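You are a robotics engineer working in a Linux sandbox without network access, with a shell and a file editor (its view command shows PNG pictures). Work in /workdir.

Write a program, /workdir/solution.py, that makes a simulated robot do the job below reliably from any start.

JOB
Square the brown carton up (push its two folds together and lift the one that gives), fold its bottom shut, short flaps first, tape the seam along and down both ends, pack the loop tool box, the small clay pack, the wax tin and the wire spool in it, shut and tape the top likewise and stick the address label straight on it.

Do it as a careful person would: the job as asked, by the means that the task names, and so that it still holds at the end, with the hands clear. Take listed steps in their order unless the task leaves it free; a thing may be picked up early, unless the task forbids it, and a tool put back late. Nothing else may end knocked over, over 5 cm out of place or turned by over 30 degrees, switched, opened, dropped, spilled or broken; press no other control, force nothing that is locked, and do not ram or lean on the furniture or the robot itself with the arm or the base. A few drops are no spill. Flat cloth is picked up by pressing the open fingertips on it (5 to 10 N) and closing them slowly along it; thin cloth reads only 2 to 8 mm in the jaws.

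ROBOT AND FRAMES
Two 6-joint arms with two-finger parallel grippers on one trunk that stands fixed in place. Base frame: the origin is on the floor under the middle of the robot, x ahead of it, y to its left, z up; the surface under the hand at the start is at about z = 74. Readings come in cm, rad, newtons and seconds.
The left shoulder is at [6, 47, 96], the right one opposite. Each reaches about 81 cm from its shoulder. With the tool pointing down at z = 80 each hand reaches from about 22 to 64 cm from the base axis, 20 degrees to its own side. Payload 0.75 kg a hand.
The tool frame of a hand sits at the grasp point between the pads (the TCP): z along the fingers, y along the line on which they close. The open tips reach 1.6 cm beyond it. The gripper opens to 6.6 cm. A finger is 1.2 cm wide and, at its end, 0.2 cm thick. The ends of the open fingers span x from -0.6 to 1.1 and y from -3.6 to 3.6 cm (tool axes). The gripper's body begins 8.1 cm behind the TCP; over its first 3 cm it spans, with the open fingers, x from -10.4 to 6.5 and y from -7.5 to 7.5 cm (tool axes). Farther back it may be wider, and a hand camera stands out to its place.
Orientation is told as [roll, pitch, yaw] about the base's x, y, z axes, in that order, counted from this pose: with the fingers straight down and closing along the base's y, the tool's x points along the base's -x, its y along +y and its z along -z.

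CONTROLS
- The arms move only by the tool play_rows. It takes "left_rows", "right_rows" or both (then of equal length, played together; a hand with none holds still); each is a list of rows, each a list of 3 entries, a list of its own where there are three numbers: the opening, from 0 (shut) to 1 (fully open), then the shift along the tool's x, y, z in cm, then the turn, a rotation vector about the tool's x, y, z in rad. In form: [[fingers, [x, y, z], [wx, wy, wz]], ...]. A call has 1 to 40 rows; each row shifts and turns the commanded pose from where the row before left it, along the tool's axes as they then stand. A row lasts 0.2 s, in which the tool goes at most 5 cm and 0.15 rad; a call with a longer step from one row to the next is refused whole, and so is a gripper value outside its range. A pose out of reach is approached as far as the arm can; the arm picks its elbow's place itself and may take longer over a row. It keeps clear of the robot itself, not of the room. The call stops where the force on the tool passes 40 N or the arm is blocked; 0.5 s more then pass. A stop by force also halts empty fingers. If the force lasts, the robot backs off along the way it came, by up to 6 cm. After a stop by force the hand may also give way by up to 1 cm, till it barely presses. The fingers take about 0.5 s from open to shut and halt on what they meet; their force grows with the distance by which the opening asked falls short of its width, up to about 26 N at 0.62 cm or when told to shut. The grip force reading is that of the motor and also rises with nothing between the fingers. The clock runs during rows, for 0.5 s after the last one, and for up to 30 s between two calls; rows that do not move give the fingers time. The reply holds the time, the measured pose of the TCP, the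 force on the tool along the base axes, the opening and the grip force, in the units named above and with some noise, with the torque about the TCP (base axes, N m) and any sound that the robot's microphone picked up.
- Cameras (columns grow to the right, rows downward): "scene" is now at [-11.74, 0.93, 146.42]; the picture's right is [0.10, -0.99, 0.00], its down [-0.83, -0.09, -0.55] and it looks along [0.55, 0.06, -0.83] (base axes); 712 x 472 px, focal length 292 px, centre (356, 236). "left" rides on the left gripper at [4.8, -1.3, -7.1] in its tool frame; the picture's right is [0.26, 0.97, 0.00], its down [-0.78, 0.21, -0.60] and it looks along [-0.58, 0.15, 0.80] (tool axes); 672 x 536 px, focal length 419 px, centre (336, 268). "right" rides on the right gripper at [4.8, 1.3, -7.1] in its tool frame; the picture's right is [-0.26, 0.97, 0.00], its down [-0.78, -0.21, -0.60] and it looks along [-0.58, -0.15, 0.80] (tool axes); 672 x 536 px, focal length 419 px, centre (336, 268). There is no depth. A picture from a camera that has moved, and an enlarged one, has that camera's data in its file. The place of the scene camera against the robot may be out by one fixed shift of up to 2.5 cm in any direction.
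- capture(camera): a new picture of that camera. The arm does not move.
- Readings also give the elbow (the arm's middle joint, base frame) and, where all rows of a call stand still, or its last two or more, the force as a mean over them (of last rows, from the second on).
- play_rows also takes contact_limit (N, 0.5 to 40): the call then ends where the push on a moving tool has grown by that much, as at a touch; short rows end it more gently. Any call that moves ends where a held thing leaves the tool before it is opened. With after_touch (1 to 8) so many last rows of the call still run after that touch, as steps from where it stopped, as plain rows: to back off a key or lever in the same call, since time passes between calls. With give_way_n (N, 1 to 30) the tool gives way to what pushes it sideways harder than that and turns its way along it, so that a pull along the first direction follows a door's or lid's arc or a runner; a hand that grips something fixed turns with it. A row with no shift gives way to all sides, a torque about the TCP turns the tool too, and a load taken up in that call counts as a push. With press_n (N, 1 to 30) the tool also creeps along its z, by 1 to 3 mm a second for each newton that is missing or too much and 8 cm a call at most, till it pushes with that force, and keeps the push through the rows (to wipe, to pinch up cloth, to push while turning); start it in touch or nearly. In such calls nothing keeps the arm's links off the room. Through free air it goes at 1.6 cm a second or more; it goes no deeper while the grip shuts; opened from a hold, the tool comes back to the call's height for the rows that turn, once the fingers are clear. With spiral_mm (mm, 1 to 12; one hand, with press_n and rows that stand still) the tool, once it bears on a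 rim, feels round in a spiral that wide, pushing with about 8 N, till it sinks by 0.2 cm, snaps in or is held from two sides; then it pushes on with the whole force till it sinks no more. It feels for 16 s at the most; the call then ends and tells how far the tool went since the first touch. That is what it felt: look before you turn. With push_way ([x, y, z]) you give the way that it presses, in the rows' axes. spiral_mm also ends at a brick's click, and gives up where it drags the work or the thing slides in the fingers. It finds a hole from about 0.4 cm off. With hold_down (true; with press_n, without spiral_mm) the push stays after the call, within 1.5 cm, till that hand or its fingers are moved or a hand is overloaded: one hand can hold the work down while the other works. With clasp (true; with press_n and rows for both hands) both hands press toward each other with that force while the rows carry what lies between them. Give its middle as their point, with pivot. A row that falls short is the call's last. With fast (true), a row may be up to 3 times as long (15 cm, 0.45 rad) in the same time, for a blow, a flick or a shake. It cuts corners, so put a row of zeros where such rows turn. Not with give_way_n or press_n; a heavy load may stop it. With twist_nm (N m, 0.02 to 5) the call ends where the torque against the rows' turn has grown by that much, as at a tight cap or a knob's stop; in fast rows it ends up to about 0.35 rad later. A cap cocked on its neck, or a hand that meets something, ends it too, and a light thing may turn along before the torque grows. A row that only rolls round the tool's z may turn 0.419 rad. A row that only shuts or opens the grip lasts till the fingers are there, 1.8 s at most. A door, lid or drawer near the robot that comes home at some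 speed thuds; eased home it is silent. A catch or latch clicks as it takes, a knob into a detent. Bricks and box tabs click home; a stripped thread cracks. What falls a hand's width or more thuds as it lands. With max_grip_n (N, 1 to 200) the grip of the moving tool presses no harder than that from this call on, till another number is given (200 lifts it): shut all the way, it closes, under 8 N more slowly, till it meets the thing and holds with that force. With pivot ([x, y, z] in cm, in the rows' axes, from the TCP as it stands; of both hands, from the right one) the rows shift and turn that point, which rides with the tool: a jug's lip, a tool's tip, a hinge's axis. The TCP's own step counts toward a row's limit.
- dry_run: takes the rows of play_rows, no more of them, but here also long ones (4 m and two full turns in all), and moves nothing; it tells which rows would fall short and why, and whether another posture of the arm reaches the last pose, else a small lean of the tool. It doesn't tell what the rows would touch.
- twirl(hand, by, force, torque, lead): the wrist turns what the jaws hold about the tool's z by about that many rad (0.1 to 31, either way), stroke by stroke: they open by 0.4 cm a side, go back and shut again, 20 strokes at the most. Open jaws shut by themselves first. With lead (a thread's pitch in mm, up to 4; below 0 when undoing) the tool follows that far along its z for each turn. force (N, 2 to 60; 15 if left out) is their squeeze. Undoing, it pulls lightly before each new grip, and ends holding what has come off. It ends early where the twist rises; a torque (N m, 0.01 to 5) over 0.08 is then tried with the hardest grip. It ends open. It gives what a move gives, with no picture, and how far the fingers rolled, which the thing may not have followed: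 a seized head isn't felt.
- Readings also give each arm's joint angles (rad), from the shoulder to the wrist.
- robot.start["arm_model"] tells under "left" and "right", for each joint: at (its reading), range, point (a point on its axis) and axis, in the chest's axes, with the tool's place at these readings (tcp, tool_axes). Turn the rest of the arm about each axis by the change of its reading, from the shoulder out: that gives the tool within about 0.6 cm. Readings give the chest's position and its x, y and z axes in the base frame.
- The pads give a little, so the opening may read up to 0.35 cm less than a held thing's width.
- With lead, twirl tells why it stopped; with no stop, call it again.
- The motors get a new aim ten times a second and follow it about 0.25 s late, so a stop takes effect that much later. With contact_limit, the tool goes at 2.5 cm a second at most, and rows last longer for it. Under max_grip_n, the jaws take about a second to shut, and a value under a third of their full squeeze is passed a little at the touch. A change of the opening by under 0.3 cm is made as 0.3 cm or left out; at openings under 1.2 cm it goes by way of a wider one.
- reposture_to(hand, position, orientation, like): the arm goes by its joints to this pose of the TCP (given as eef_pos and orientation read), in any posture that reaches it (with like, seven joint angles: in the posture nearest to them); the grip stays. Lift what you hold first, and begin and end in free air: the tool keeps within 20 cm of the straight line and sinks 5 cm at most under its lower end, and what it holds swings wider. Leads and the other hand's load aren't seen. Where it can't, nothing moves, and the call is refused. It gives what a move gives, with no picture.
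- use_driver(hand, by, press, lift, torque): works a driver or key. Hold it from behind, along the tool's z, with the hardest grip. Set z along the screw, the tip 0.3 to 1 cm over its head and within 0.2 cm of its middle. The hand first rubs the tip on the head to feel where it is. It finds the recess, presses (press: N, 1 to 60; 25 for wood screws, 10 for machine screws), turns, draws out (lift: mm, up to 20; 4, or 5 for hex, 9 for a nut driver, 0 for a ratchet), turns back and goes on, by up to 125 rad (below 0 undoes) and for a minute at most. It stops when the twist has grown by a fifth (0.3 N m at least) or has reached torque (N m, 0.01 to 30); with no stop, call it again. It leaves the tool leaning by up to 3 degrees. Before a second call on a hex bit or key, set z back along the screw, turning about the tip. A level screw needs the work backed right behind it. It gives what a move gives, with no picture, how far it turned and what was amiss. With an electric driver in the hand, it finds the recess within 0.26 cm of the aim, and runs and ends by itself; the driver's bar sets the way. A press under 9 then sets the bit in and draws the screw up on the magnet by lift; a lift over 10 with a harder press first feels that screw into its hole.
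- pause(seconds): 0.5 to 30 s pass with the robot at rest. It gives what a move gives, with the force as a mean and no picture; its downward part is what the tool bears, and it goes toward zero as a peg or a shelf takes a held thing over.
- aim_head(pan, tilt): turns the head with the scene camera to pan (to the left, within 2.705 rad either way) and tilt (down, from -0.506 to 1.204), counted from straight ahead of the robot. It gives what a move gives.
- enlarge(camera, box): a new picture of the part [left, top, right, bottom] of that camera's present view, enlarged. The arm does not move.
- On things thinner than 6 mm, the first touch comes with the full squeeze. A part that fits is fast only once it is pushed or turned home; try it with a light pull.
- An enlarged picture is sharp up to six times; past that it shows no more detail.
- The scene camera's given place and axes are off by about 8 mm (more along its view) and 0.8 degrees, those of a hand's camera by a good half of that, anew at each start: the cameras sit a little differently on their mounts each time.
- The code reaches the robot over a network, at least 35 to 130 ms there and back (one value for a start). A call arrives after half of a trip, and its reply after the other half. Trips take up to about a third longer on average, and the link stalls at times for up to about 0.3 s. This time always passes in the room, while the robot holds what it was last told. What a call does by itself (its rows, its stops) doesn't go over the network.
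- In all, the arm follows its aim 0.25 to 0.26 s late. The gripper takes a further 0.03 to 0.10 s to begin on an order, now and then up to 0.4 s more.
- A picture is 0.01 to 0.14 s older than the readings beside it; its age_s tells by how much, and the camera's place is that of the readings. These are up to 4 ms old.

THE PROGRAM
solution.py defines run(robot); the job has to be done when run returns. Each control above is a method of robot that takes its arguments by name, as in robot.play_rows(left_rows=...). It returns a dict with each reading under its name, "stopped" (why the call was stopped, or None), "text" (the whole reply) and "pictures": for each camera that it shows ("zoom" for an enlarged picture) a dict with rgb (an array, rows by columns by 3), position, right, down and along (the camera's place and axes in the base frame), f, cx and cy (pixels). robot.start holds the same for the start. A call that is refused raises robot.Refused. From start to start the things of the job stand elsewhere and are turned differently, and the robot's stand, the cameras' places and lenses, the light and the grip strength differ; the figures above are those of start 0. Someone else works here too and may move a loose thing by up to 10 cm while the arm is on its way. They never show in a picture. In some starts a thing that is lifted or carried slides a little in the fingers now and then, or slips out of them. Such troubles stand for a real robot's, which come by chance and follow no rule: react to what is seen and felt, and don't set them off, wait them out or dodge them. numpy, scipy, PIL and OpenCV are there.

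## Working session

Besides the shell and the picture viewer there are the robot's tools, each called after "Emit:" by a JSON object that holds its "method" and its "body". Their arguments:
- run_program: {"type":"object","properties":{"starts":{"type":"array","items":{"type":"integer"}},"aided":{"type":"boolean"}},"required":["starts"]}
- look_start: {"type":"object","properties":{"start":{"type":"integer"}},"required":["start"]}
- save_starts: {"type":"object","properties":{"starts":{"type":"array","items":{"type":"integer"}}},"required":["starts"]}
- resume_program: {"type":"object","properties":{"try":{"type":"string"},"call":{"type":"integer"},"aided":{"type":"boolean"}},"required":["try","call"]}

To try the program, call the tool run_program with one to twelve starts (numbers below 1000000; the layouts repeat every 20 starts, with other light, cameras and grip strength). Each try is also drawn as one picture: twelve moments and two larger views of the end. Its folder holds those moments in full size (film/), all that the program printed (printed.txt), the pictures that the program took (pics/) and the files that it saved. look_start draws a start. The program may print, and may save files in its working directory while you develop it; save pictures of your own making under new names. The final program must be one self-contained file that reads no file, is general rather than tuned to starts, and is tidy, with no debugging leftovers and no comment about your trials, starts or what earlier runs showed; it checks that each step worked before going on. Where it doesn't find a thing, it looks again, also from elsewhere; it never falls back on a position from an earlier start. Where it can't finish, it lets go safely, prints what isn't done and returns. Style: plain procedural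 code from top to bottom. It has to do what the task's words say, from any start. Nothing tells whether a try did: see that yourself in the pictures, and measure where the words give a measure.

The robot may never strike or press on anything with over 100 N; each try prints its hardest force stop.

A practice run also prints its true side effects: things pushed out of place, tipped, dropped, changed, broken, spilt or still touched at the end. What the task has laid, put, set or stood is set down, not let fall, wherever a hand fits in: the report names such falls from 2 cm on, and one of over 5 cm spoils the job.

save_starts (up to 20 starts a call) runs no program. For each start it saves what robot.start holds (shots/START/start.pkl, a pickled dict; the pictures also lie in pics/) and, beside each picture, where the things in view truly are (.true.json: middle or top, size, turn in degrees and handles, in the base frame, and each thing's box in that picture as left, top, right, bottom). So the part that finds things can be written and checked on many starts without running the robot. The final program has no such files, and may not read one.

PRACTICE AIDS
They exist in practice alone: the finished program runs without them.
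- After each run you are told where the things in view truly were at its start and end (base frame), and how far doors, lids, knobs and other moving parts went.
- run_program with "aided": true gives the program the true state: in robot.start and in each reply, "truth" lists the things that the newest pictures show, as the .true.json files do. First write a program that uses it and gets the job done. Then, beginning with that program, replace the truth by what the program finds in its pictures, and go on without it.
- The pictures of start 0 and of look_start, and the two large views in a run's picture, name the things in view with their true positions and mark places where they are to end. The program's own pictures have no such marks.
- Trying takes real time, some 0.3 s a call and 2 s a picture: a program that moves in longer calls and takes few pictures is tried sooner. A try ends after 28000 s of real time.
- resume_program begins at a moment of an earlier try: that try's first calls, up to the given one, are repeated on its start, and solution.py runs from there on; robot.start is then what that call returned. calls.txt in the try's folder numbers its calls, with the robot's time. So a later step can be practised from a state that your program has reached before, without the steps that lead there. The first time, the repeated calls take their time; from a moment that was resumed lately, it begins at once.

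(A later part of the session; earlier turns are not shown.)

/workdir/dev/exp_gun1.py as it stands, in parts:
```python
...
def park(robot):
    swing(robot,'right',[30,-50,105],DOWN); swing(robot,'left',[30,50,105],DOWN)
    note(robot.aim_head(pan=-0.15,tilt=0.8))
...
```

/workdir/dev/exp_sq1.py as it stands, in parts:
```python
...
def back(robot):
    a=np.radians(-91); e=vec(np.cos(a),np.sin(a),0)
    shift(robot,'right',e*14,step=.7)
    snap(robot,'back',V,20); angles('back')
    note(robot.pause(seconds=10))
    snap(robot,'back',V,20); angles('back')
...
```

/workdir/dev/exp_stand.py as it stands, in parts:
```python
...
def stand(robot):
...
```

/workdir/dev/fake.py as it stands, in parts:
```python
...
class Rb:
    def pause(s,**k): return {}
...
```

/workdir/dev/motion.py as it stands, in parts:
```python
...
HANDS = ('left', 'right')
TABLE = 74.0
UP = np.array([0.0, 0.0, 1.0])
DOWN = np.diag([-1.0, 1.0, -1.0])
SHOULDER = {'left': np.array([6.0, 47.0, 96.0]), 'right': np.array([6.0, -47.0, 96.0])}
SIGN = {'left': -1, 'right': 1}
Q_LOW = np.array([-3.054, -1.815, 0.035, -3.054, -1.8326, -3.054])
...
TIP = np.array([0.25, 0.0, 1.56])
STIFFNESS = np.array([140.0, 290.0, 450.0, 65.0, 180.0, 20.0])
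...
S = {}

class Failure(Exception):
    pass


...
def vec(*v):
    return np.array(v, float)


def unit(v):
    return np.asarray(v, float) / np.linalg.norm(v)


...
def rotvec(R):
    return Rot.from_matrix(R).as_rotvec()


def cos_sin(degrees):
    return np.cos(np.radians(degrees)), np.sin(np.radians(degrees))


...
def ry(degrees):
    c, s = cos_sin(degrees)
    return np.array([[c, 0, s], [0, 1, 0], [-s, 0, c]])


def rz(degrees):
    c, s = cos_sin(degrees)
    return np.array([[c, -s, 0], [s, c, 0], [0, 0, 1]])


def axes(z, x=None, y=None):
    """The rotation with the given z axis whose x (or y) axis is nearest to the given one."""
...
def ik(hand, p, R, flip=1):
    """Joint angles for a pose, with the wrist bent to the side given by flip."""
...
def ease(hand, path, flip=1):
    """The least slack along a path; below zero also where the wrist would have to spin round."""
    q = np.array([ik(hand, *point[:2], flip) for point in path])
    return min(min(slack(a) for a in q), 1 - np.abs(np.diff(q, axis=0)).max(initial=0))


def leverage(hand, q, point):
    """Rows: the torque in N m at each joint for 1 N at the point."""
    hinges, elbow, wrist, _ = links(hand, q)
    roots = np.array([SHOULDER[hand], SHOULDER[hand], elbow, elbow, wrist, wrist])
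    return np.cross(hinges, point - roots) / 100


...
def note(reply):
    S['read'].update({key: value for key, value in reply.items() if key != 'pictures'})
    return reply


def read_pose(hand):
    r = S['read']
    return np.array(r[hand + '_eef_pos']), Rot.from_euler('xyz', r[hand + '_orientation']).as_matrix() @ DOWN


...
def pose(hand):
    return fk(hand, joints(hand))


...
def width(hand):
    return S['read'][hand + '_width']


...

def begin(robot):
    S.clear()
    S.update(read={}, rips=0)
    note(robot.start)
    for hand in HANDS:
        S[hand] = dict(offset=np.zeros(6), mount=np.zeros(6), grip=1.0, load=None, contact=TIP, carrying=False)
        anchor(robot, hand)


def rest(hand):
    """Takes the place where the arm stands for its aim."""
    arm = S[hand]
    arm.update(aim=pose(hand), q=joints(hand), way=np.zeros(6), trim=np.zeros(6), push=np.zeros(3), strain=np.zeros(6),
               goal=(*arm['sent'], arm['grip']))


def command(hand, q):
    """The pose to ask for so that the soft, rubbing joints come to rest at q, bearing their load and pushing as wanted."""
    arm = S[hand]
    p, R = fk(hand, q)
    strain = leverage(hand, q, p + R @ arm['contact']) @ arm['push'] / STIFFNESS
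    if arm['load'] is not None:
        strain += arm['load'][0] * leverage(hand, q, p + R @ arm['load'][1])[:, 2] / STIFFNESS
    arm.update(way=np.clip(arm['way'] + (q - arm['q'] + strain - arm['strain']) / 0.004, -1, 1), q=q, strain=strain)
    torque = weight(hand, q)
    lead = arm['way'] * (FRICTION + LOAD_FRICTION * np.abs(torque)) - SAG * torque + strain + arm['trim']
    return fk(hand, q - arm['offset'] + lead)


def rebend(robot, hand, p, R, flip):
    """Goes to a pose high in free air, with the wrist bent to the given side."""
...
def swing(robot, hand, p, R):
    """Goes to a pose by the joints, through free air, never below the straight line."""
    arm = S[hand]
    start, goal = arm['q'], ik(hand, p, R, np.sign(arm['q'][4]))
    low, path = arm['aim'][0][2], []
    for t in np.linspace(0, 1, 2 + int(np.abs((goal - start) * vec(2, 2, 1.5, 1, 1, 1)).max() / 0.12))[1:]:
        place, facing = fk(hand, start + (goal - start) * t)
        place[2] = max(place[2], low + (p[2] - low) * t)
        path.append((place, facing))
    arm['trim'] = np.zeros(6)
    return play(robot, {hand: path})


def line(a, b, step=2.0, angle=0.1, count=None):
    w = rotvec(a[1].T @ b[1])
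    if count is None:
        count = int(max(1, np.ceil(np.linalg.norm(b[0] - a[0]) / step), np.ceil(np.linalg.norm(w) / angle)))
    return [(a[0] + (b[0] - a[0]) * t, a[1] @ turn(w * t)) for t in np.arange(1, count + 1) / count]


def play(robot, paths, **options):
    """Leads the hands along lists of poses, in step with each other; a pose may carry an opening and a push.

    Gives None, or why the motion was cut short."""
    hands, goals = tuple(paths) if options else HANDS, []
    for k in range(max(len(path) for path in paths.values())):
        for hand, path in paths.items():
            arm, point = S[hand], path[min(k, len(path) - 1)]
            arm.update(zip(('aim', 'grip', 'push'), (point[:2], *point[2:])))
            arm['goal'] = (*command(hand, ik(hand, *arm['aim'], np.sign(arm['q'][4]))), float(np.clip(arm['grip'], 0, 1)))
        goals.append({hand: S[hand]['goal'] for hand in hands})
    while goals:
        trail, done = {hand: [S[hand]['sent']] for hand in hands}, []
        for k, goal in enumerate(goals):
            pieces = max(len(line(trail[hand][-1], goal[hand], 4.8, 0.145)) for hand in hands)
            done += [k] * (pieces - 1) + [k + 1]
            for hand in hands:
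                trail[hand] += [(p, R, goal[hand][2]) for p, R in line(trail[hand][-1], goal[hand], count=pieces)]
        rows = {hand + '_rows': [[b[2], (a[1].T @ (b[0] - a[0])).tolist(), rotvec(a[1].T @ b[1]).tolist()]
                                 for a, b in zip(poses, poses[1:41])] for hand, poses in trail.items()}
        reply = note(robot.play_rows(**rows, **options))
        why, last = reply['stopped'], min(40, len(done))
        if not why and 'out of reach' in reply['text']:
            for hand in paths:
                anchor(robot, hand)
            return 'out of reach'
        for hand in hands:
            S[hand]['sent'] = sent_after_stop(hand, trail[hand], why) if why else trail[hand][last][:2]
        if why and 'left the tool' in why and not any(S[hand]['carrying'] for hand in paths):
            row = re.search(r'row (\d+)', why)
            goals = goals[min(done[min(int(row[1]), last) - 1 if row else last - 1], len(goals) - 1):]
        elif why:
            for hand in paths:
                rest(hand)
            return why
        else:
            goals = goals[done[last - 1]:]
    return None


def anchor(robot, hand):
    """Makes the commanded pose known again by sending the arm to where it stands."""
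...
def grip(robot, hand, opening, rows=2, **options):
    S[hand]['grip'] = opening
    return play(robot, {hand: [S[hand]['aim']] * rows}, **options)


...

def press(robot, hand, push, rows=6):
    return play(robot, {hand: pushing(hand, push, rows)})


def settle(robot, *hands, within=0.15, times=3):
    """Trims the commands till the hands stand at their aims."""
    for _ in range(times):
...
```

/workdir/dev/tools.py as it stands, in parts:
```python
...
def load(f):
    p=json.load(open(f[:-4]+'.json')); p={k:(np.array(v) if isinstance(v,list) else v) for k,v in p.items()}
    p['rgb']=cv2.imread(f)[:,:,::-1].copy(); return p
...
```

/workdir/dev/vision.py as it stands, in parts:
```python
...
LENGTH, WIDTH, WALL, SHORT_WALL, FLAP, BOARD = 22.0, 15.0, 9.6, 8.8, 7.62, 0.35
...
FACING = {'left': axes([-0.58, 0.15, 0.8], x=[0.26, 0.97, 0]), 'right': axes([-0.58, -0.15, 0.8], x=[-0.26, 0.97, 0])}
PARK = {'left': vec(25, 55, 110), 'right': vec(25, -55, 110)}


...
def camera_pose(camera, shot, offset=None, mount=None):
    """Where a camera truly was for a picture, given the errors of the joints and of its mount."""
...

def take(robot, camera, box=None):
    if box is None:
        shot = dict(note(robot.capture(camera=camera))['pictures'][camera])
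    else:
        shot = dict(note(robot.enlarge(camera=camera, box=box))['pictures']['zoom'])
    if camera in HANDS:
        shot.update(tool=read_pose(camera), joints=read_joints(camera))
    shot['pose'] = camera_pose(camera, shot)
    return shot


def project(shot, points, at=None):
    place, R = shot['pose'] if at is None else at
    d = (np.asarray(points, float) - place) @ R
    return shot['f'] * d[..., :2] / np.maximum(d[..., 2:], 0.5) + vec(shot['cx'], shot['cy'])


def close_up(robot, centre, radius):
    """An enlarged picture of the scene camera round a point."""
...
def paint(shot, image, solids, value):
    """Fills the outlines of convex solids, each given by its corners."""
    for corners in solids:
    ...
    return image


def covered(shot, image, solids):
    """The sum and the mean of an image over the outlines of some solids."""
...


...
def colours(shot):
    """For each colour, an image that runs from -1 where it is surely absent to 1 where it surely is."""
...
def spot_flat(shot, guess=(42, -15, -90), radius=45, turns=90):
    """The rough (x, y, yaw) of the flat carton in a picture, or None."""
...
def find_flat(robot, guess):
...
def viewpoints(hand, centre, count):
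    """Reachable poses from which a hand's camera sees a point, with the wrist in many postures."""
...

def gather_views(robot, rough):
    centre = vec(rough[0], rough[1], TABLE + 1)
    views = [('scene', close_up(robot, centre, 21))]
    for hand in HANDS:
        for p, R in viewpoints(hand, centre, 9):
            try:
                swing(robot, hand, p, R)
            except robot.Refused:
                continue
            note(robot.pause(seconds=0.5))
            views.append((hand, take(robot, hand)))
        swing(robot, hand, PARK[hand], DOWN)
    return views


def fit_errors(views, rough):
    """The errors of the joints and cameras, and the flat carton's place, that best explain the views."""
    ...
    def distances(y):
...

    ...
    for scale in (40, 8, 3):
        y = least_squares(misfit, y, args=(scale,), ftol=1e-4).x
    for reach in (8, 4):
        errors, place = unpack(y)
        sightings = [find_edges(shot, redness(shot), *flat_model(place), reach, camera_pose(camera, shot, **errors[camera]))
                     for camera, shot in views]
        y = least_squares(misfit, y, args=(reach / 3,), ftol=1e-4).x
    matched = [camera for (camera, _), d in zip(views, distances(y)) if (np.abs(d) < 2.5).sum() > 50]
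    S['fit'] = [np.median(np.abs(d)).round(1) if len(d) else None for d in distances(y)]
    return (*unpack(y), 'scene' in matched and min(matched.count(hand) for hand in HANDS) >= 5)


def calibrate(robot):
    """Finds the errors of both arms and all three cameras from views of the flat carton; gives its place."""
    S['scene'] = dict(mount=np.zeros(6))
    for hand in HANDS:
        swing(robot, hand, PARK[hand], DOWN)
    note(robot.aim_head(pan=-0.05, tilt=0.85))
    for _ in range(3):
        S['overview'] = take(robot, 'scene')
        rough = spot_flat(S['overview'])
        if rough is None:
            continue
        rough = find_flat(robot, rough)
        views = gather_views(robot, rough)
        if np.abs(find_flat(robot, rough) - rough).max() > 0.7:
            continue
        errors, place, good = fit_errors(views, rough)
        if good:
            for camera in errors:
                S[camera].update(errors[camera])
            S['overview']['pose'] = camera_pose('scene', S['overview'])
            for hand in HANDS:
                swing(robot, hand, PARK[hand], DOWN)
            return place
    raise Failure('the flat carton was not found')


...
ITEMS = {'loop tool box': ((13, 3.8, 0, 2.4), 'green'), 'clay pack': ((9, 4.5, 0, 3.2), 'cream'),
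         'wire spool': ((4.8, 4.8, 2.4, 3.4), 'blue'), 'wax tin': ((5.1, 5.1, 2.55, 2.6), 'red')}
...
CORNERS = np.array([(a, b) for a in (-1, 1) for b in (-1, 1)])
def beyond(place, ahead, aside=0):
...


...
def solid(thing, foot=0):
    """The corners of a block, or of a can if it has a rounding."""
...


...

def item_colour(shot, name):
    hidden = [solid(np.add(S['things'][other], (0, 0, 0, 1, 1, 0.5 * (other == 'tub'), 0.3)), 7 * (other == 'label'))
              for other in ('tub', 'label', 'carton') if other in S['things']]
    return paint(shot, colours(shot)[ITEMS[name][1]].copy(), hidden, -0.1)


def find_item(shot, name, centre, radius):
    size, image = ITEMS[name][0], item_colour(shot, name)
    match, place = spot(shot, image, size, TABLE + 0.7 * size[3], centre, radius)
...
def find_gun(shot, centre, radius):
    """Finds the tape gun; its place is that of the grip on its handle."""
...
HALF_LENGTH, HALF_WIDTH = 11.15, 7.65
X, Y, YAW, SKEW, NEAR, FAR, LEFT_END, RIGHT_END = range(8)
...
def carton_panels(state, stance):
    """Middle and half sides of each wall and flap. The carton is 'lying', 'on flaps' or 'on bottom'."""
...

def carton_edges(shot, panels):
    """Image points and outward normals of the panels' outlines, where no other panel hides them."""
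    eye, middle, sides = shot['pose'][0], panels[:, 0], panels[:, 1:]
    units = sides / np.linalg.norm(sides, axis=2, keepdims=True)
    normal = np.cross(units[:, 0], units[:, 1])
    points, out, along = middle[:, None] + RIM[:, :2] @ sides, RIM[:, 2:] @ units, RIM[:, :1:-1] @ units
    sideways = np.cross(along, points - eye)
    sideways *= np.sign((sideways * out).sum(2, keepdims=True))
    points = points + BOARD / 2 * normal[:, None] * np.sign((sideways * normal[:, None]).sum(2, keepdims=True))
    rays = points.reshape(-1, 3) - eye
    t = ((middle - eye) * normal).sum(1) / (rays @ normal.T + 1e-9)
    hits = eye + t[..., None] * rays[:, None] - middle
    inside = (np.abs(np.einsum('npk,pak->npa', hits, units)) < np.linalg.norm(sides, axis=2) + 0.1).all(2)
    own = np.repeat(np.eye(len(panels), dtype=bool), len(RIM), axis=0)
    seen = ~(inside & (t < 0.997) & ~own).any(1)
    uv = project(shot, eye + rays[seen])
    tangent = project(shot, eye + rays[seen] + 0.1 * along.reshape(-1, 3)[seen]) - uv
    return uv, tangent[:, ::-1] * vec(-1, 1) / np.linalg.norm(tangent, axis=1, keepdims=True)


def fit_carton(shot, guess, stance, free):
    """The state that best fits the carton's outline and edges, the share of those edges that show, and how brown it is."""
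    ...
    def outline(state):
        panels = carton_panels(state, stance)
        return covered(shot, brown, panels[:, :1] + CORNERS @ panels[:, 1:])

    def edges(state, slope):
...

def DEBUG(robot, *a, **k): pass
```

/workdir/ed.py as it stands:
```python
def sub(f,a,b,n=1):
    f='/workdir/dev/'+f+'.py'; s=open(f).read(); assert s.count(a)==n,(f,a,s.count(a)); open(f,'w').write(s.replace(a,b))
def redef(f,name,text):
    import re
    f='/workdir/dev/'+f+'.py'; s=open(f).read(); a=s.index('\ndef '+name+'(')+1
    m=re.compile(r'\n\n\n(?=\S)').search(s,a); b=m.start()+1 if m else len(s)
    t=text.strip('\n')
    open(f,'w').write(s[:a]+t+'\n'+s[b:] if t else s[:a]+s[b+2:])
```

```bash
cd /workdir && rm -rf dev_old2 && cp -r dev dev_old2 && python3 - <<'E'
from ed import *
# ---- motion
sub('motion','''class Failure(Exception):
    pass
''','''class Mishap(Exception):
    """Something did not go as planned; the step may be tried again."""
''')
redef('motion','begin','''
def begin(robot):
    S.clear()
    S.update(read={}, things={}, stance='lying')
    note(robot.start)
    for hand in HANDS:
        S[hand] = dict(offset=np.zeros(6), mount=np.zeros(6), grip=1.0)
        hold(hand, None)
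        anchor(robot, hand)
        rest(hand)


def hold(hand, name, least=0):
    """Notes what a hand holds, and the width under which it has been lost."""
    S[hand].update(holds=name, least=least, load=0, contact=TIP)
''')
sub('motion','''    if arm['load'] is not None:
        strain += arm['load'][0] * leverage(hand, q, p + R @ arm['load'][1])[:, 2] / STIFFNESS
''','''    strain += arm['load'] * leverage(hand, q, p + R @ arm['contact'] / 2)[:, 2] / STIFFNESS
''') if False else None
sub('motion',"S[hand].update(holds=name, least=least, load=0, contact=TIP)","S[hand].update(holds=name, least=least, load=None, contact=TIP)")
redef('motion','play','''
def play(robot, paths, **options):
    """Leads the hands along lists of poses, in step with each other; a pose may carry an opening and a push."""
    hands, goals = tuple(paths) if options else HANDS, []
    for k in range(max(len(path) for path in paths.values())):
        for hand, path in paths.items():
            arm, point = S[hand], path[min(k, len(path) - 1)]
            arm.update(zip(('aim', 'grip', 'push'), (point[:2], *point[2:])))
            arm['goal'] = (*command(hand, ik(hand, *arm['aim'], np.sign(arm['q'][4]))), float(np.clip(arm['grip'], 0, 1)))
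        goals.append({hand: S[hand]['goal'] for hand in hands})
    while goals:
        goals = goals[send(robot, goals, **options):]
        for hand in HANDS:
            if width(hand) < S[hand]['least']:
                lost = S[hand]['holds']
                hold(hand, None)
                raise Mishap(f'the {lost} is not in the {hand} hand')


def send(robot, goals, **options):
    """Plays as many goals as fit into one call and tells how many were reached."""
    trail, reached = {hand: [S[hand]['sent']] for hand in goals[0]}, []
    for k, goal in enumerate(goals):
        pieces = max(len(line(trail[hand][-1], goal[hand], 4.8, 0.145)) for hand in trail)
        reached += [k] * (pieces - 1) + [k + 1]
        for hand in trail:
            trail[hand] += [(p, R, goal[hand][2]) for p, R in line(trail[hand][-1], goal[hand], count=pieces)]
    rows = {hand + '_rows': [[b[2], (a[1].T @ (b[0] - a[0])).tolist(), rotvec(a[1].T @ b[1]).tolist()]
                             for a, b in zip(poses, poses[1:41])] for hand, poses in trail.items()}
    reply = note(robot.play_rows(**rows, **options))
    why, last = reply['stopped'], min(40, len(reached))
    for hand in trail:
        S[hand]['sent'] = read_pose(hand) if why else trail[hand][last][:2]
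    if why:
        row = re.search(r'row (\\d+)', why)
        if not (row and 'left the tool' in why):
            raise Mishap(why)
        return min(reached[min(int(row[1]), last) - 1], len(goals) - 1)
    for hand in re.findall(r'(left|right) hand out of reach', reply['text']):
        anchor(robot, hand)
        if hand in trail and np.linalg.norm(S[hand]['sent'][0] - trail[hand][last][0]) > 3.5:
            raise Mishap(f'a pose is out of reach of the {hand} hand')
    return reached[last - 1]
''')
sub('motion','''    except robot.Refused:
        pass
    rest(hand)
''','''    except robot.Refused:
        pass
''')
redef('motion','sent_after_stop','')
sub('motion',"    return play(robot, {hand: path})","    play(robot, {hand: path})")
redef('motion','move','''
def move(robot, hand, p, R=None, step=2.0):
    play(robot, {hand: line(S[hand]['aim'], (p, S[hand]['aim'][1] if R is None else R), step)})
''')
redef('motion','shift','''
def shift(robot, hand, d, step=2.0):
    move(robot, hand, S[hand]['aim'][0] + d, step=step)
''')
sub('motion',"    return play(robot, {hand: [S[hand]['aim']] * rows}, **options)","    play(robot, {hand: [S[hand]['aim']] * rows}, **options)")
redef('motion','pushing','')
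redef('motion','press','''
def press(robot, hand, push, rows=6):
    """Changes the force with which a hand pushes where it stands."""
    arm = S[hand]
    play(robot, {hand: [(*arm['aim'], arm['grip'], f) for f in np.linspace(arm['push'], push, rows + 1)[1:]]})
''')
redef('motion','force','')
# ---- vision
s=open('dev/vision.py').read().replace('Failure','Mishap'); open('dev/vision.py','w').write(s)
redef('vision','gather_views','''
def gather_views(robot, rough):
    centre = vec(rough[0], rough[1], TABLE + 1)
    views = [('scene', close_up(robot, centre, 21))]
    for hand in HANDS:
        for p, R in viewpoints(hand, centre, 9):
            try:
                swing(robot, hand, p, R)
            except robot.Refused:
                rest(hand)
                continue
            views.append((hand, take(robot, hand)))
        park(robot, hand)
    return views
''')
sub('vision','''def take(robot, camera, box=None):
    if box is None:
''','''def take(robot, camera, box=None):
    if camera in HANDS:
        note(robot.pause(seconds=0.5))
    if box is None:
''')
sub('vision','''PARK = {'left': vec(25, 55, 110), 'right': vec(25, -55, 110)}
''','')
sub('motion',"SIGN = {","PARK = {'left': vec(25, 55, 110), 'right': vec(25, -55, 110)}\nSIGN = {")
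sub('motion','''def line(a, b, step''','''def park(robot, *hands):
    for hand in hands:
        if S[hand]['q'][4] < 0:
            rebend(robot, hand, PARK[hand], DOWN, 1)
        swing(robot, hand, PARK[hand], DOWN)


def line(a, b, step''')
redef('job','park','')
redef('vision','calibrate','''
def calibrate(robot):
    """Finds the errors of both arms and all three cameras from views of the flat carton; gives its place."""
    S['scene'] = dict(mount=np.zeros(6))
    park(robot, *HANDS)
    note(robot.aim_head(pan=-0.05 + 0.12 * S['attempt'] * (-1) ** S['attempt'], tilt=0.85))
    S['overview'] = take(robot, 'scene')
    rough = spot_flat(S['overview'])
    if rough is None:
        raise Mishap('the flat carton was not found')
    rough = find_flat(robot, rough)
    views = gather_views(robot, rough)
    if np.abs(find_flat(robot, rough) - rough).max() > 0.7:
        raise Mishap('the flat carton has been moved')
    errors, place, good = fit_errors(views, rough)
    if not good:
        raise Mishap('the views of the flat carton do not agree')
    for camera in errors:
        S[camera].update(errors[camera])
    S['overview']['pose'] = camera_pose('scene', S['overview'])
    park(robot, *HANDS)
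    return place
''')
sub('vision',"    S['fit'] = [np.median(np.abs(d)).round(1) if len(d) else None for d in distances(y)]\n","")
redef('vision','item_colour','''
def item_colour(shot, name):
    """An item's colour, made neutral where taller things may hide it."""
    hidden = [solid(np.add(S['things'][other], (0, 0, 0, 1, 1, 0.5 * (other == 'tub'), 0.3)), 7 * (other == 'label'))
              for other in ('tub', 'label') if other in S['things']]
    hidden += [solid(S['things']['carton'])] if S['stance'] == 'lying' else list(carton_corners(S['carton'], S['stance']))
    return paint(shot, colours(shot)[ITEMS[name][1]].copy(), hidden, -0.1)
''')
sub('vision','''def carton_edges(shot, panels):''','''def carton_corners(state, stance):
    panels = carton_panels(state, stance)
    return panels[:, :1] + CORNERS @ panels[:, 1:]


def carton_edges(shot, panels):''')
sub('vision','''        panels = carton_panels(state, stance)
        return covered(shot, brown, panels[:, :1] + CORNERS @ panels[:, 1:])
''','''        return covered(shot, brown, carton_corners(state, stance))
''')
sub('vision','''def DEBUG(''','''def shows_tape(shot, points, across):
    """Whether the card is clearly more orange at each of some points than to both sides of it."""
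    def tint(offsets):
        u, v = np.moveaxis(project(shot, points[:, None] + np.outer(offsets, across)) - 0.5, 2, 0)
        red, blue = (map_coordinates(shot['rgb'][..., k].astype(float), [v, u], order=1) for k in (0, 2))
        return np.median((red - blue) / (red + blue + 10), axis=1)

    DEBUG(None, 'note', 'tint', 10 * (tint(np.linspace(-1.2, 1.2, 9)) - tint((-6, -5, -4, 4, 5, 6))))
    return (tint(np.linspace(-1.2, 1.2, 9)) - tint((-6, -5, -4, 4, 5, 6)) > 0.12).all()


def DEBUG(''')
E
cat > dev/job.py <<'E'
from vision import *

SIDE = {'left': 1, 'right': -1}
LEFT = vec(0, 1, 0)
AJAR, HOLD, SEAM = 0.12, 18, 22.7
LONG_FLAP = {'left': NEAR, 'right': FAR}
BODY = (((-2.5, 2.5), (-7.5, 7.5), (-11, -7.8)), ((-10.4, -2), (-2.3, 2.3), (-13, -7.5)), ((2, 6.5), (-3, 3), (-11, -7.3)),
        ((-2.5, 2.5), (-3, 3), (-20, -11)))


# ---------------------------------------------------------------- poses and small moves

def lattice(*ranges, spacing=2.5):
    return np.stack(np.meshgrid(*[np.linspace(a, b, 1 + int(np.ceil((b - a) / spacing))) for a, b in ranges]), -1).reshape(-1, 3)


BODY_POINTS = np.vstack([lattice(*part) for part in BODY])


def hull(p, R, opening):
    """Points all over a hand."""
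    fingers = [(0.25 + x * (0.85 + 0.05 * k), side * (3.3 * opening + y * (0.3 + 0.2 * k)), 1.56 - k)
               for k in range(0, 9, 2) for x in (-1, 1) for side in (-1, 1) for y in (0, 1)]
    return p + np.vstack([BODY_POINTS, fingers]) @ R.T


def placed(points, place):
    return points @ rz(place[2]).T + vec(*place[:2], TABLE)


def at(point, R, *opening):
    """The pose that puts the fingertips at a point."""
    return (point - R @ TIP, R, *opening)


def leaning(toward, degrees, x):
    """The tool pointing down, with its wrist leant toward a side."""
    c, s = cos_sin(degrees)
    return axes(-s * np.asarray(toward) - c * UP, x=x)


def through(keys, count=5):
    """Points on the straight lines from key to key."""
    return [point for a, b in zip(keys, keys[1:]) for point in np.linspace(a, b, count + 1)[1:]]


def approach(robot, hand, p, R, opening, by):
    """Comes to a pose from a point a little off it."""
    S[hand]['grip'] = opening
    swing(robot, hand, p + by, R)
    move(robot, hand, p, step=1.5)
    settle(robot, hand)


def withdraw(robot, hand, back, up):
    shift(robot, hand, up * UP - back * S[hand]['aim'][1][:, 2])


def let_go(robot, hand):
    hold(hand, None)
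    grip(robot, hand, 0.5, 3)
    withdraw(robot, hand, 7, 1)


def pinch_flap(robot, hand):
    hold(hand, 'flap', 0.1)
    grip(robot, hand, 0, 4)
    DEBUG(None, 'width', hand)
    if width(hand) > 0.75:
        raise Mishap(f'the {hand} hand has more than a flap in it')


# ---------------------------------------------------------------- looking round
# A box is the middle of the carton's upper hinges, the direction along its seam to the left and that across it, away from the robot.

def look_for(robot, name, find, places):
    """Seeks a thing round each of some places (x, y, radius): from the head, then from a hand held high near by."""
    park(robot, *HANDS)
    for x, y, radius in places:
        if find(close_up(robot, vec(x, y, TABLE + 2), radius + 6), (x, y), radius):
            return
    for x, y, radius in places:
        hand = 'left' if y > -12 else 'right'
        swing(robot, hand, vec(np.clip(x - 18, 24, 40), y + 4 * SIDE[hand], 108), DOWN)
        shot = take(robot, hand)
        park(robot, hand)
        if find(shot, (x, y), radius):
            return
    raise Mishap(f'the {name} was not found')


def box_at(place):
    u = rz(place[YAW]) @ LEFT
    return vec(place[X], place[Y], TABLE + WALL + (FLAP if S['stance'] == 'on flaps' else 0.2)), u, np.cross(u, UP)


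def find_carton(shot, shifts, free):
    """Fits the carton, starting at some shifts from where it was, with the named flaps at any angle."""
    fits = [fit_carton(shot, S['carton'] + np.r_[shift, np.zeros(6)], S['stance'], (X, Y, YAW, SKEW, *free)) for shift in shifts]
    state, edges, brown = max(fits, key=lambda fit: fit[1] + 0.3 * fit[2])
    DEBUG(None, 'carton', state, edges, brown, shot)
    found = edges > 0.45 and brown > 0.5 and np.linalg.norm((state - S['carton'])[:2]) < 20
    if found:
        S['carton'], S['things']['carton'] = state, (*state[:3], 23, 23, 0, 17.5)
    return found


def glance_at_carton(robot, *free):
    """Looks for the carton where it was, with the hands as they stand."""
    standing = S['stance'] == 'on flaps'
    return find_carton(close_up(robot, vec(*S['carton'][:2], TABLE + 9 + 6 * standing), 19 + 2 * standing), [(0, 0)], free)


def look_at_carton(robot, *free):
    park(robot, *HANDS)
    if not glance_at_carton(robot, *free):
        look_for(robot, 'carton', lambda shot, *_: find_carton(shot, [(0, 0), *6 * CORNERS], free), [(*S['carton'][:2] + vec(6, 0), 26)])
    return box_at(S['carton'])


def check_carton(robot, *free):
    if not glance_at_carton(robot, *free):
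        raise Mishap('the carton is not as it should be')
    return box_at(S['carton'])


# ---------------------------------------------------------------- shutting an end

ALL_FLAPS = (NEAR, FAR, LEFT_END, RIGHT_END)


def on_long_flap(hand, box, along, angle, tilt=None, gap=0):
    """The pose with the jaws astride a long flap: the near one for the left hand, the far one for the right.

    Angles count inward from upright; with a gap, the inner finger lies on the flap."""
    (c, u, w), k = box, SIDE[hand]
    flap, tool = (np.array(cos_sin(a)) @ [UP, k * w] for a in (angle, angle if tilt is None else tilt))
    R = axes(-np.array(cos_sin(30 if hand == 'left' else 48)) @ [tool, k * u], x=u)
    point = c - k * HALF_WIDTH * w + along * k * u + (4.5 + 0.3 * gap) * flap
    return at(point - gap / 2 * R[:, 1] * np.sign(k * w @ R[:, 1]), R, gap / 6.6)


def pinch_long_flaps(robot, along, *hands):
    box = box_at(S['carton'])
    for hand in hands:
        p, R, _ = on_long_flap(hand, box, along, S['carton'][LONG_FLAP[hand]])
        approach(robot, hand, p, R, 0.6, -8 * R[:, 2])
        pinch_flap(robot, hand)


def bend_long_flaps(robot, place, along, angle):
    """Pinches both long flaps, carries the carton to a place by them, bends them alike and eases them back."""
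    pinch_long_flaps(robot, along, *HANDS)
    start, goal = {hand: S['carton'][LONG_FLAP[hand]] for hand in HANDS}, box_at(place)
    boxes = [box_at(S['carton'][:3] + t * (place - S['carton'][:3])) + np.outer((min(1, 4 * t, 4 - 4 * t), 0, 0), 0.7 * UP)
             for t in np.linspace(0, 1, 13)[1:]]
    S['carton'][:LEFT_END] = *place, 0, 0.4 * angle, 0.4 * angle
    play(robot, {hand: [on_long_flap(hand, box, along, start[hand]) for box in boxes] for hand in HANDS})
    keys = [(angle, angle, 0)] if angle > -30 else [(-28, -28, 0), (-30, -28, 3.5), (angle, -28, 3.5)]
    play(robot, {hand: [on_long_flap(hand, goal, along, *key) for key in through([(start[hand], start[hand], 0)] + keys, 12)]
                 for hand in HANDS})
    note(robot.pause(seconds=4))
    keys = [keys[-1], (0.45 * angle, 0.45 * angle, keys[-1][2])]
    play(robot, {hand: [on_long_flap(hand, goal, along, *key) for key in through(keys, 8)] for hand in HANDS})


def over_short_hinge(hand, box, inward, height, lean, gap):
    """The pose that puts the inner fingertip at a place measured from the hinge of the hand's short flap."""
    (c, u, w), k = box, SIDE[hand]
    if hand == 'right' and S.get('variant'):
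        lean = max(lean, 20)
    R = leaning(k * u, lean, k * w)
    point = c + k * (HALF_LENGTH - inward) * u + (height - 0.4) * UP - (3.2 if hand == 'left' else 5) * w
    return at(point + gap / 2 * R[:, 1] * np.sign(k * u @ R[:, 1]), R, gap / 6.6)


def nip_short_flap(robot, hand, box):
    """Pushes a short flap in next to the near wall, then nips it against its wall so that it will stay level."""
    keys = [(-2.4, 5.8, 25, 6.6), (0, 5.9, 25, 6.6), (3.5, 5, 25, 6.6), (5.4, 2.9, 18, 6.6), (5.5, -0.9, 14, 6.6),
            (4.7, -2.1, 14, 5.8), (3.2, -2.8, 14, 4.2), (1.3, -2.8, 14, 1.35)]
    approach(robot, hand, *over_short_hinge(hand, box, *keys[0]), 6 * UP + SIDE[hand] * box[1])
    for i, j in ((0, 2), (2, 4), (4, 6), (6, 7)):
        play(robot, {hand: [over_short_hinge(hand, box, *key) for key in through(keys[i:j + 1])]})
        DEBUG(robot, f'nip {j}', hand, quiet=j != 6)


def fold_short_flaps(robot):
    """With the long flaps flared and the near one held, folds the right short flap; that hand then holds the carton for the left one."""
    box = look_at_carton(robot, *ALL_FLAPS)
    if S['stance'] == 'on bottom' and S['carton'][[NEAR, FAR]].max() < -8:
        pinch_long_flaps(robot, 4.5, 'left')
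    else:
        bend_long_flaps(robot, S['station'], 4.5, -28)
        let_go(robot, 'right')
        box = box_at(S['station'])
    nip_short_flap(robot, 'right', box)
    let_go(robot, 'left')
    park(robot, 'left')
    S['carton'][RIGHT_END] = 150
    box = check_carton(robot)
    nip_short_flap(robot, 'left', box)
    note(robot.pause(seconds=10))
    keys = [(1.3, -2.8, 14, 1.35), (3, -2, 14, 4.2), (3, 2, 14, 4.6), (1, 9, 14, 4.6)]
    play(robot, {hand: [over_short_hinge(hand, box, *key) for key in through(keys)] for hand in HANDS})
    S['carton'][LEFT_END:] = 85
    look_at_carton(robot, *ALL_FLAPS)
    return S['carton'][LEFT_END:].min() > 76


def press_long_flaps(robot, box):
    """Pushes both half-shut long flaps down at once, so that the carton stays where it is, and no harder than they need."""
    c, u, w = box

    def arc(hand, angle, push):
        k, (cos, sin) = SIDE[hand], cos_sin(angle)
        r = np.interp(angle, [0, 90], [6.2, 5.2])
        point = c - k * (HALF_WIDTH - r * sin + cos) * w + (r * cos + 0.6 * sin) * UP
        return *at(point, leaning(k * u, 40, -k * u)), AJAR, push * (k * cos * w - sin * UP)

    for hand in HANDS:
        approach(robot, hand, *arc(hand, 8, 0)[:3], 6 * UP - 3 * SIDE[hand] * w)
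    play(robot, {hand: [arc(hand, *key) for key in through([(8, 0), (45, 3), (70, 4.5), (92, 5)], 8)] for hand in HANDS})
    note(robot.pause(seconds=6))
    play(robot, {hand: [arc(hand, *key) for key in through([(92, 5), (60, 0), (30, 0)])] for hand in HANDS})
    for hand in HANDS:
        withdraw(robot, hand, 5, 4)


def fold_long_flaps(robot):
    """Creases the long flaps till they rest so far shut that one hand can hold both down."""
    box = look_at_carton(robot, NEAR, FAR)
    if S['carton'][[NEAR, FAR]].min() < 14:
        bend_long_flaps(robot, S['station'], 6.5, 50)
        for hand in HANDS:
            let_go(robot, hand)
        box = look_at_carton(robot, NEAR, FAR)
    press_long_flaps(robot, box)
    S['carton'][[NEAR, FAR]] = 52
    look_at_carton(robot, NEAR, FAR)
    return S['carton'][[NEAR, FAR]].min() > 38


# ---------------------------------------------------------------- moving the shut carton

def clasp(hand, place, rolled, slant, gap, push=0, lift=0):
    """The pose of a hand on its end wall, for the carton rolled toward the robot by an angle from standing on its flaps.

    The right fingertips turn the carton and the left ones are a pivot; slant turns the right hand clear of the table."""
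    u, k, (cos, sin) = rz(place[2]) @ LEFT, SIDE[hand], cos_sin(rolled)
    opening, side = np.array([(sin, -cos), (cos, sin)]) @ [np.cross(u, UP), UP]
    depth, tilt = (4.5, -0.1) if slant else (7.6, 0.1)
    middle = vec(*place[:2], TABLE + 8.7 * abs(cos) + 7.85 * sin + lift) + (depth - 8.7) * opening + 2.8 * side
    R = leaning(u, 48, -u) if hand == 'left' else axes(u - tilt * opening, x=-np.array(cos_sin(slant)) @ [opening, side])
    return *at(middle + k * (SEAM / 2 + gap + 0.55 * (k > 0)) * u, R), 1 if k < 0 else AJAR, -k * push * u


def carry_by_ends(robot, angle):
    """Clasps the carton by its ends and takes it to the station, close above the table, rolling it by an angle on the way."""
    start = {'on flaps': 0, 'lying': 90, 'on bottom': 180}[S['stance']]
    place, slant = beyond(S['carton'], 3.9 * (start == 90)), 55 * (start == 0)

    def holding(hand, share, *key):
        return clasp(hand, place + share * (S['station'] - place), start + share * angle, slant, *key)

    for hand in HANDS:
        approach(robot, hand, *holding(hand, 0, 2)[:3], 8 * UP + SIDE[hand] * box_at(place)[1])
    for keys, count in (([(0, 2, 0, 0), (0, -0.2, 0, 0), (0, -0.2, 11, 0)], 6),
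                        ([(0, -0.2, 11, 0), (0.11, -0.2, 11, 1), (0.5, -0.2, 11, 1), (0.89, -0.2, 11, 1), (1, -0.2, 11, 0)], 7),
                        ([(1, -0.2, 11, 0), (1, 0, 0, 0), (1, 2, 0, 0)], 5)):
        play(robot, {hand: [holding(hand, *key) for key in through(keys, count)] for hand in HANDS})
        DEBUG(robot, 'clasp', *HANDS, quiet=count != 7)
    play(robot, {hand: line(S[hand]['aim'], (S[hand]['aim'][0] + 8 * UP, S[hand]['aim'][1])) for hand in HANDS})


def bring_to_station(robot, *free):
    box = look_at_carton(robot, *free)
    if (np.abs(S['carton'][:3] - S['station']) > vec(2, 1.3, 4)).any():
        carry_by_ends(robot, 0)
        S['carton'][:3] = S['station']
        box = look_at_carton(robot, *free)
    return box


def turn_over(robot):
    """Rolls the carton from its open flaps onto its side, and from there onto its taped bottom."""
    park(robot, *HANDS)
    shot, fits = close_up(robot, vec(*S['station'][:2], TABLE + 9), 24), []
    for stance, ahead, flaps in (('on flaps', 0, 90), ('lying', -3.9, 90), ('on bottom', 0, 0)):
        state, edges, brown = fit_carton(shot, vec(*beyond(S['station'], ahead), 0, *[flaps] * 4), stance, (X, Y, YAW))
        fits.append((edges + 0.3 * brown, stance, state))
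    DEBUG(robot, 'note', 'stances', [100 * fit[0] for fit in fits])
    _, S['stance'], S['carton'] = max(fits, key=first)
    look_at_carton(robot)
    if S['stance'] != 'on bottom':
        carry_by_ends(robot, 90)
    return S['stance'] == 'on bottom'


# ---------------------------------------------------------------- taping

ROLLER, ROLL, GUN_LOAD = vec(-17.8, -3.17, 0.8), vec(-7.8, 2.8, -0.7), (3.8, vec(-8.5, 1.4, -0.4))


def gun_facing(yaw, pitch, lean):
    c, s = cos_sin(lean)
    return rz(yaw) @ ry(pitch) @ axes([1, 0, 0], x=[0, s, c])


def gun_rising():
    """The way from the gun lying on its side to the gun held upright; the table bears it till it stands on its nose."""
    handle, yaw = vec(*S['gun'][:2], TABLE + 2.3), S['gun'][2]
    path = [(handle, rz(yaw) @ DOWN)]
    for turned, pitch, lean, dx, dy in through([(-90, 90, -90, 0, 0), (-63, 50, -75, 4, -1), (-40, 20, -42, 9, -1)], 10):
        R = gun_facing(yaw + turned, pitch, lean)
        z, p = R[2], handle + rz(yaw - 5) @ vec(dx, dy, 0)
        flat = vec(z[0], z[1], 0) / (np.hypot(z[0], z[1]) + 0.02)
        p[2] = TABLE + 0.2 - min((c - r * flat - 2.7 * np.sign(z[2]) * UP) @ z for c, r in ((ROLLER - 1.5 * UP, 1.9), (ROLL, 5.3)))
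        path.append((p, R))
    return path + [(path[-1][0] + vec(-3, 0, 14), gun_facing(-25, 5, -15))]


def sight_gun(robot):
    """Brings the right hand over the gun, following it if it has been moved."""
    for _ in range(4):
        known, (p, R) = S['gun'], gun_rising()[0]
        S['right']['grip'] = 0.8
        swing(robot, 'right', p + 15 * UP + 8 * R[:, 0], R)
        if not find_gun(take(robot, 'right'), S['things']['roll'][:2], 12):
            break
        if np.linalg.norm((S['gun'] - known)[:2]) < 1.5:
            return
    S['gun'] = None
    raise Mishap('the tape gun is not where it was')


def take_gun(robot):
    sight_gun(robot)
    (p, R), *path, upright = gun_rising()
    approach(robot, 'right', p + 4 * UP, R, 0.8, 8 * UP)
    move(robot, 'right', p, step=1)
    hold('right', 'tape gun', 1.6)
    grip(robot, 'right', 0, 4)
    if width('right') > 2.9:
        hold('right', None)
        raise Mishap('the tape gun is not held by its handle')
    play(robot, {'right': path})
    S['right'].update(load=GUN_LOAD, contact=ROLLER)
    move(robot, 'right', *upright)


def lift_gun(robot, box):
    """Raises the gun and takes it back over the carton, where the left arm is not in its way."""
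    along, _, height = roller_place(box, 0)
    if along > -5:
        shift(robot, 'right', max(0, 7 - height) * UP)
        for key in ((along, 7.5, 0), (0, 8, 0), (-8, 7, -15)):
            move(robot, 'right', *roller_pose(box, *key)[:2])


def return_gun(robot):
    *path, upright = gun_rising()
    move(robot, 'right', *upright)
    move(robot, 'right', *path[-1])
    S['right'].update(load=None, contact=TIP)
    play(robot, {'right': path[::-1]})
    hold('right', None)
    grip(robot, 'right', 0.8, 3)
    shift(robot, 'right', 12 * UP)


def roller_pose(box, along, height, lean, ahead=0, down=0, twist=0):
    """The pose that puts the roller's axis at a place measured from the seam's right end, and its push ahead and down.

    Twist is the angle by which the hand is turned ahead of the gun, whose handle levers the jaws open under load."""
    c, u, w = box
    R = axes(w, x=np.array(cos_sin(lean)) @ [UP, u]) @ ry(-4)
    return c + (along - SEAM / 2) * u + (height + 0.2) * UP - R @ ROLLER, R @ rz(twist), 0, ahead * u - down * UP


def pried():
    return np.clip(35 * (width('right') - S['handle'] - 0.03), 0, 25)


def roller_place(box, twist):
    """Where the roller is: along the seam, beside it and above it."""
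    (c, u, w), (p, R) = box, pose('right')
    return np.array([u, w, UP]) @ (p + R @ rz(-twist) @ ROLLER - c) + vec(SEAM / 2, 0, -0.2)


def roll_on(robot, box, keys, count=5):
    """Leads the roller from key to key, offset by what the soft arm has been straying."""
    drift = S['drift'] @ [box[1], box[2], UP]
    play(robot, {'right': [(p + drift, *more) for p, *more in (roller_pose(box, *key) for key in through(keys, count))]})


def steer(robot, box, keys):
    """Leads the roller through the air, taking up its straying at each key."""
    for a, b in zip(keys, keys[1:]):
        roll_on(robot, box, [a, b])
        S['drift'] = np.clip(S['drift'] + 0.7 * (vec(b[0], 0, b[1]) - roller_place(box, 0)), -2.5, 2.5)
    DEBUG(robot, 'tape', vec(*b))


def roll(robot, box, keys):
    """Rolls the pressed gun over the top, through places and leans, in short pieces that are steered by the readings."""
    for a, b in zip(keys, keys[1:]):
        stops = np.linspace(a, b, 1 + int(np.ceil(max((b[0] - a[0]) / 2.5, (b[1] - a[1]) / 12))))
        for piece in zip(stops, stops[1:]):
            roll_on(robot, box, [(along, 1.25, lean, 0, 14, pried()) for along, lean in piece])
            error = vec(piece[1][0], 0) - roller_place(box, pried())[:2]
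            S['drift'][:2] = np.clip(S['drift'][:2] + 0.6 * error, -1.5, 1.5)
            if error[0] > 3.5:
                raise Mishap('the roller has snagged')
    DEBUG(robot, 'tape', vec(b[0], 1.25, b[1]))


def hold_seam(robot, box):
    """Holds both long flaps down with the open left hand, one finger on each."""
    c, u, w = box
    R = leaning(u, 45, -u)
    path = [at(c + 6 * u + (5.3 * cos + 0.6) * UP, R, min(1, (HALF_WIDTH - 5.3 * sin - 0.2) / 3.3))
            for cos, sin in map(cos_sin, np.linspace(40, 90, 10))]
    approach(robot, 'left', *path[0], 3 * UP)
    play(robot, {'left': [(*point, -k * 0.8 * UP) for k, point in enumerate(path)]})
    press(robot, 'left', -HOLD * UP)
    if pose('left')[0][2] > path[-1][0][2] + 1.2:
        raise Mishap('the long flaps do not go down')


def hold_far_flap(robot, box):
    """Bears on the carton with the left hand, beside the seam."""
    c, u, w = box
    side = unit(w + u)
    approach(robot, 'left', *at(c + 5.5 * w + 7.5 * u + 1.8 * UP, leaning(side, 58, side)), 0.25, 7 * UP + 3 * u)
    shift(robot, 'left', -1.0 * UP, step=0.5)
    press(robot, 'left', -12 * UP)


def lift_left_hand(robot, way):
    press(robot, 'left', 0 * UP)
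    shift(robot, 'left', 8.5 * UP + way)


def tape_right_wall(robot, box):
    """Lays tape up the right wall, takes it over the edge through the air and sets the roller down on the seam."""
    move(robot, 'right', *roller_pose(box, -3.2, -5.5, -32)[:2])
    settle(robot, 'right')
    S.update(drift=np.zeros(3), handle=width('right'))
    S['right']['trim'] = np.zeros(6)
    steer(robot, box, [(-3.2, -5.5, -32), (-2.25, -4.5, -32), (-1.55, -4.5, -32)])
    S['drift'][0] = 0
    keys = [(-1.55, -4.5, -32, 0, 0, 0), (-1.25, -4.2, -32, 6, 0, 7), (-1.25, -2.1, -32, 6, 0, 11), (-1.25, 0, -32, 6, 0, 15),
            (-1.25, 3, -32, 3, 0, 15)]
    roll_on(robot, box, keys, 4)
    DEBUG(robot, 'tape', 'wall')
    S['drift'][2] = 0
    roll_on(robot, box, [keys[-1], (0, 3, -32, 0, 0, pried() / 2), (2.5, 2.8, -15, 0, 0, 0)])
    roll_on(robot, box, [(2.5, 2.8, -15, 0, 0, pried()), (2.5, 1.25, -8, 0, 14, pried())])
    DEBUG(robot, 'tape', 'down')


def tape_left_wall(robot, box, top):
    """Takes the tape round the left edge through the air, lays it down the wall and tips the gun back onto its blade."""
    box, wall, S['drift'][0] = (box[0] + top * UP, *box[1:]), SEAM + 1.25, 0
    lean = max([44] + [lean for lean in range(45, 55) if ease('right', [roller_pose(box, wall + 0.5, -5.7, lean)]) > 0.04])
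    roll_on(robot, box, [(SEAM - 0.3, 1.25 - top, 24, 0, 14), (SEAM + 1.5, 1.25, 36, 0, 0)])
    steer(robot, box, [(SEAM + 1.5, 1.25, 36), (wall + 0.9, 0, 44), (wall + 0.7, -1.5, lean - 3), (wall + 0.5, -2, lean)])
    press(robot, 'left', -HOLD * UP, 3)
    keys = [(wall + 0.5, -2, lean, 0, 0, 0), (wall, -2.4, lean, -5, 0, -5), (wall, -4, lean, -5, 0, -9), (wall, -5.7, lean, -5, 0, -13)]
    roll_on(robot, box, keys, 4)
    DEBUG(robot, 'tape', 'wall')
    roll_on(robot, box, [keys[-1], (wall + 0.3, -5.7, 32, -2, 0, -11), (wall + 3, -4, 22, 0, 0, 0), (wall + 4, 1, 10, 0, 0, 0),
                         (wall + 3, 7, 0, 0, 0, 0)], 6)


def is_taped(robot):
    """Looks along the seam from the head and at each end wall from a hand."""
    c, u, w = look_at_carton(robot)
    seen = [shows_tape(close_up(robot, c, 15), c + np.outer(np.linspace(-10, 10, 9), u) + 0.2 * UP, w)]
    for hand in HANDS:
        out = SIDE[hand] * u
        S[hand]['grip'] = 1
        swing(robot, hand, c + 21 * out + 6 * UP, leaning(out, 25, out))
        shot = take(robot, hand)
        seen.append(shows_tape(shot, c + SEAM / 2 * out - np.outer((2, 3, 4), UP), w))
        DEBUG(robot, 'picture', shot)
        park(robot, hand)
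    return all(seen)


def tape_seam(robot):
    if S['gun'] is None or S['attempt']:
        look_for_gun(robot)
    hold_seam(robot, bring_to_station(robot, NEAR, FAR))
    S['carton'][NEAR:] = 90
    box = check_carton(robot)
    take_gun(robot)
    tape_right_wall(robot, box)
    roll(robot, box, [(2.5, -8), (4.5, 5), (9, 10)])
    lift_left_hand(robot, 5 * box[1])
    hold_far_flap(robot, box)
    roll(robot, box, [(9, 10), (20, 15)])
    top = np.clip(roller_place(box, 0)[2] - 1.25, -1.5, 2)
    roll(robot, box, [(20, 15), (SEAM - 0.3, 24)])
    tape_left_wall(robot, box, top)
    lift_gun(robot, box)
    lift_left_hand(robot, box[2])
    park(robot, 'left')
    return_gun(robot)
    return is_taped(robot)


def look_for_gun(robot):
    last = [(*S['things']['roll'][:2], 14)] if 'roll' in S['things'] else []
    look_for(robot, 'tape gun', find_gun, last + [(53, -45, 13), (50, -45, 24)])


def DEBUG(robot, *a, **k): pass
E
```

```text
(no output)
```

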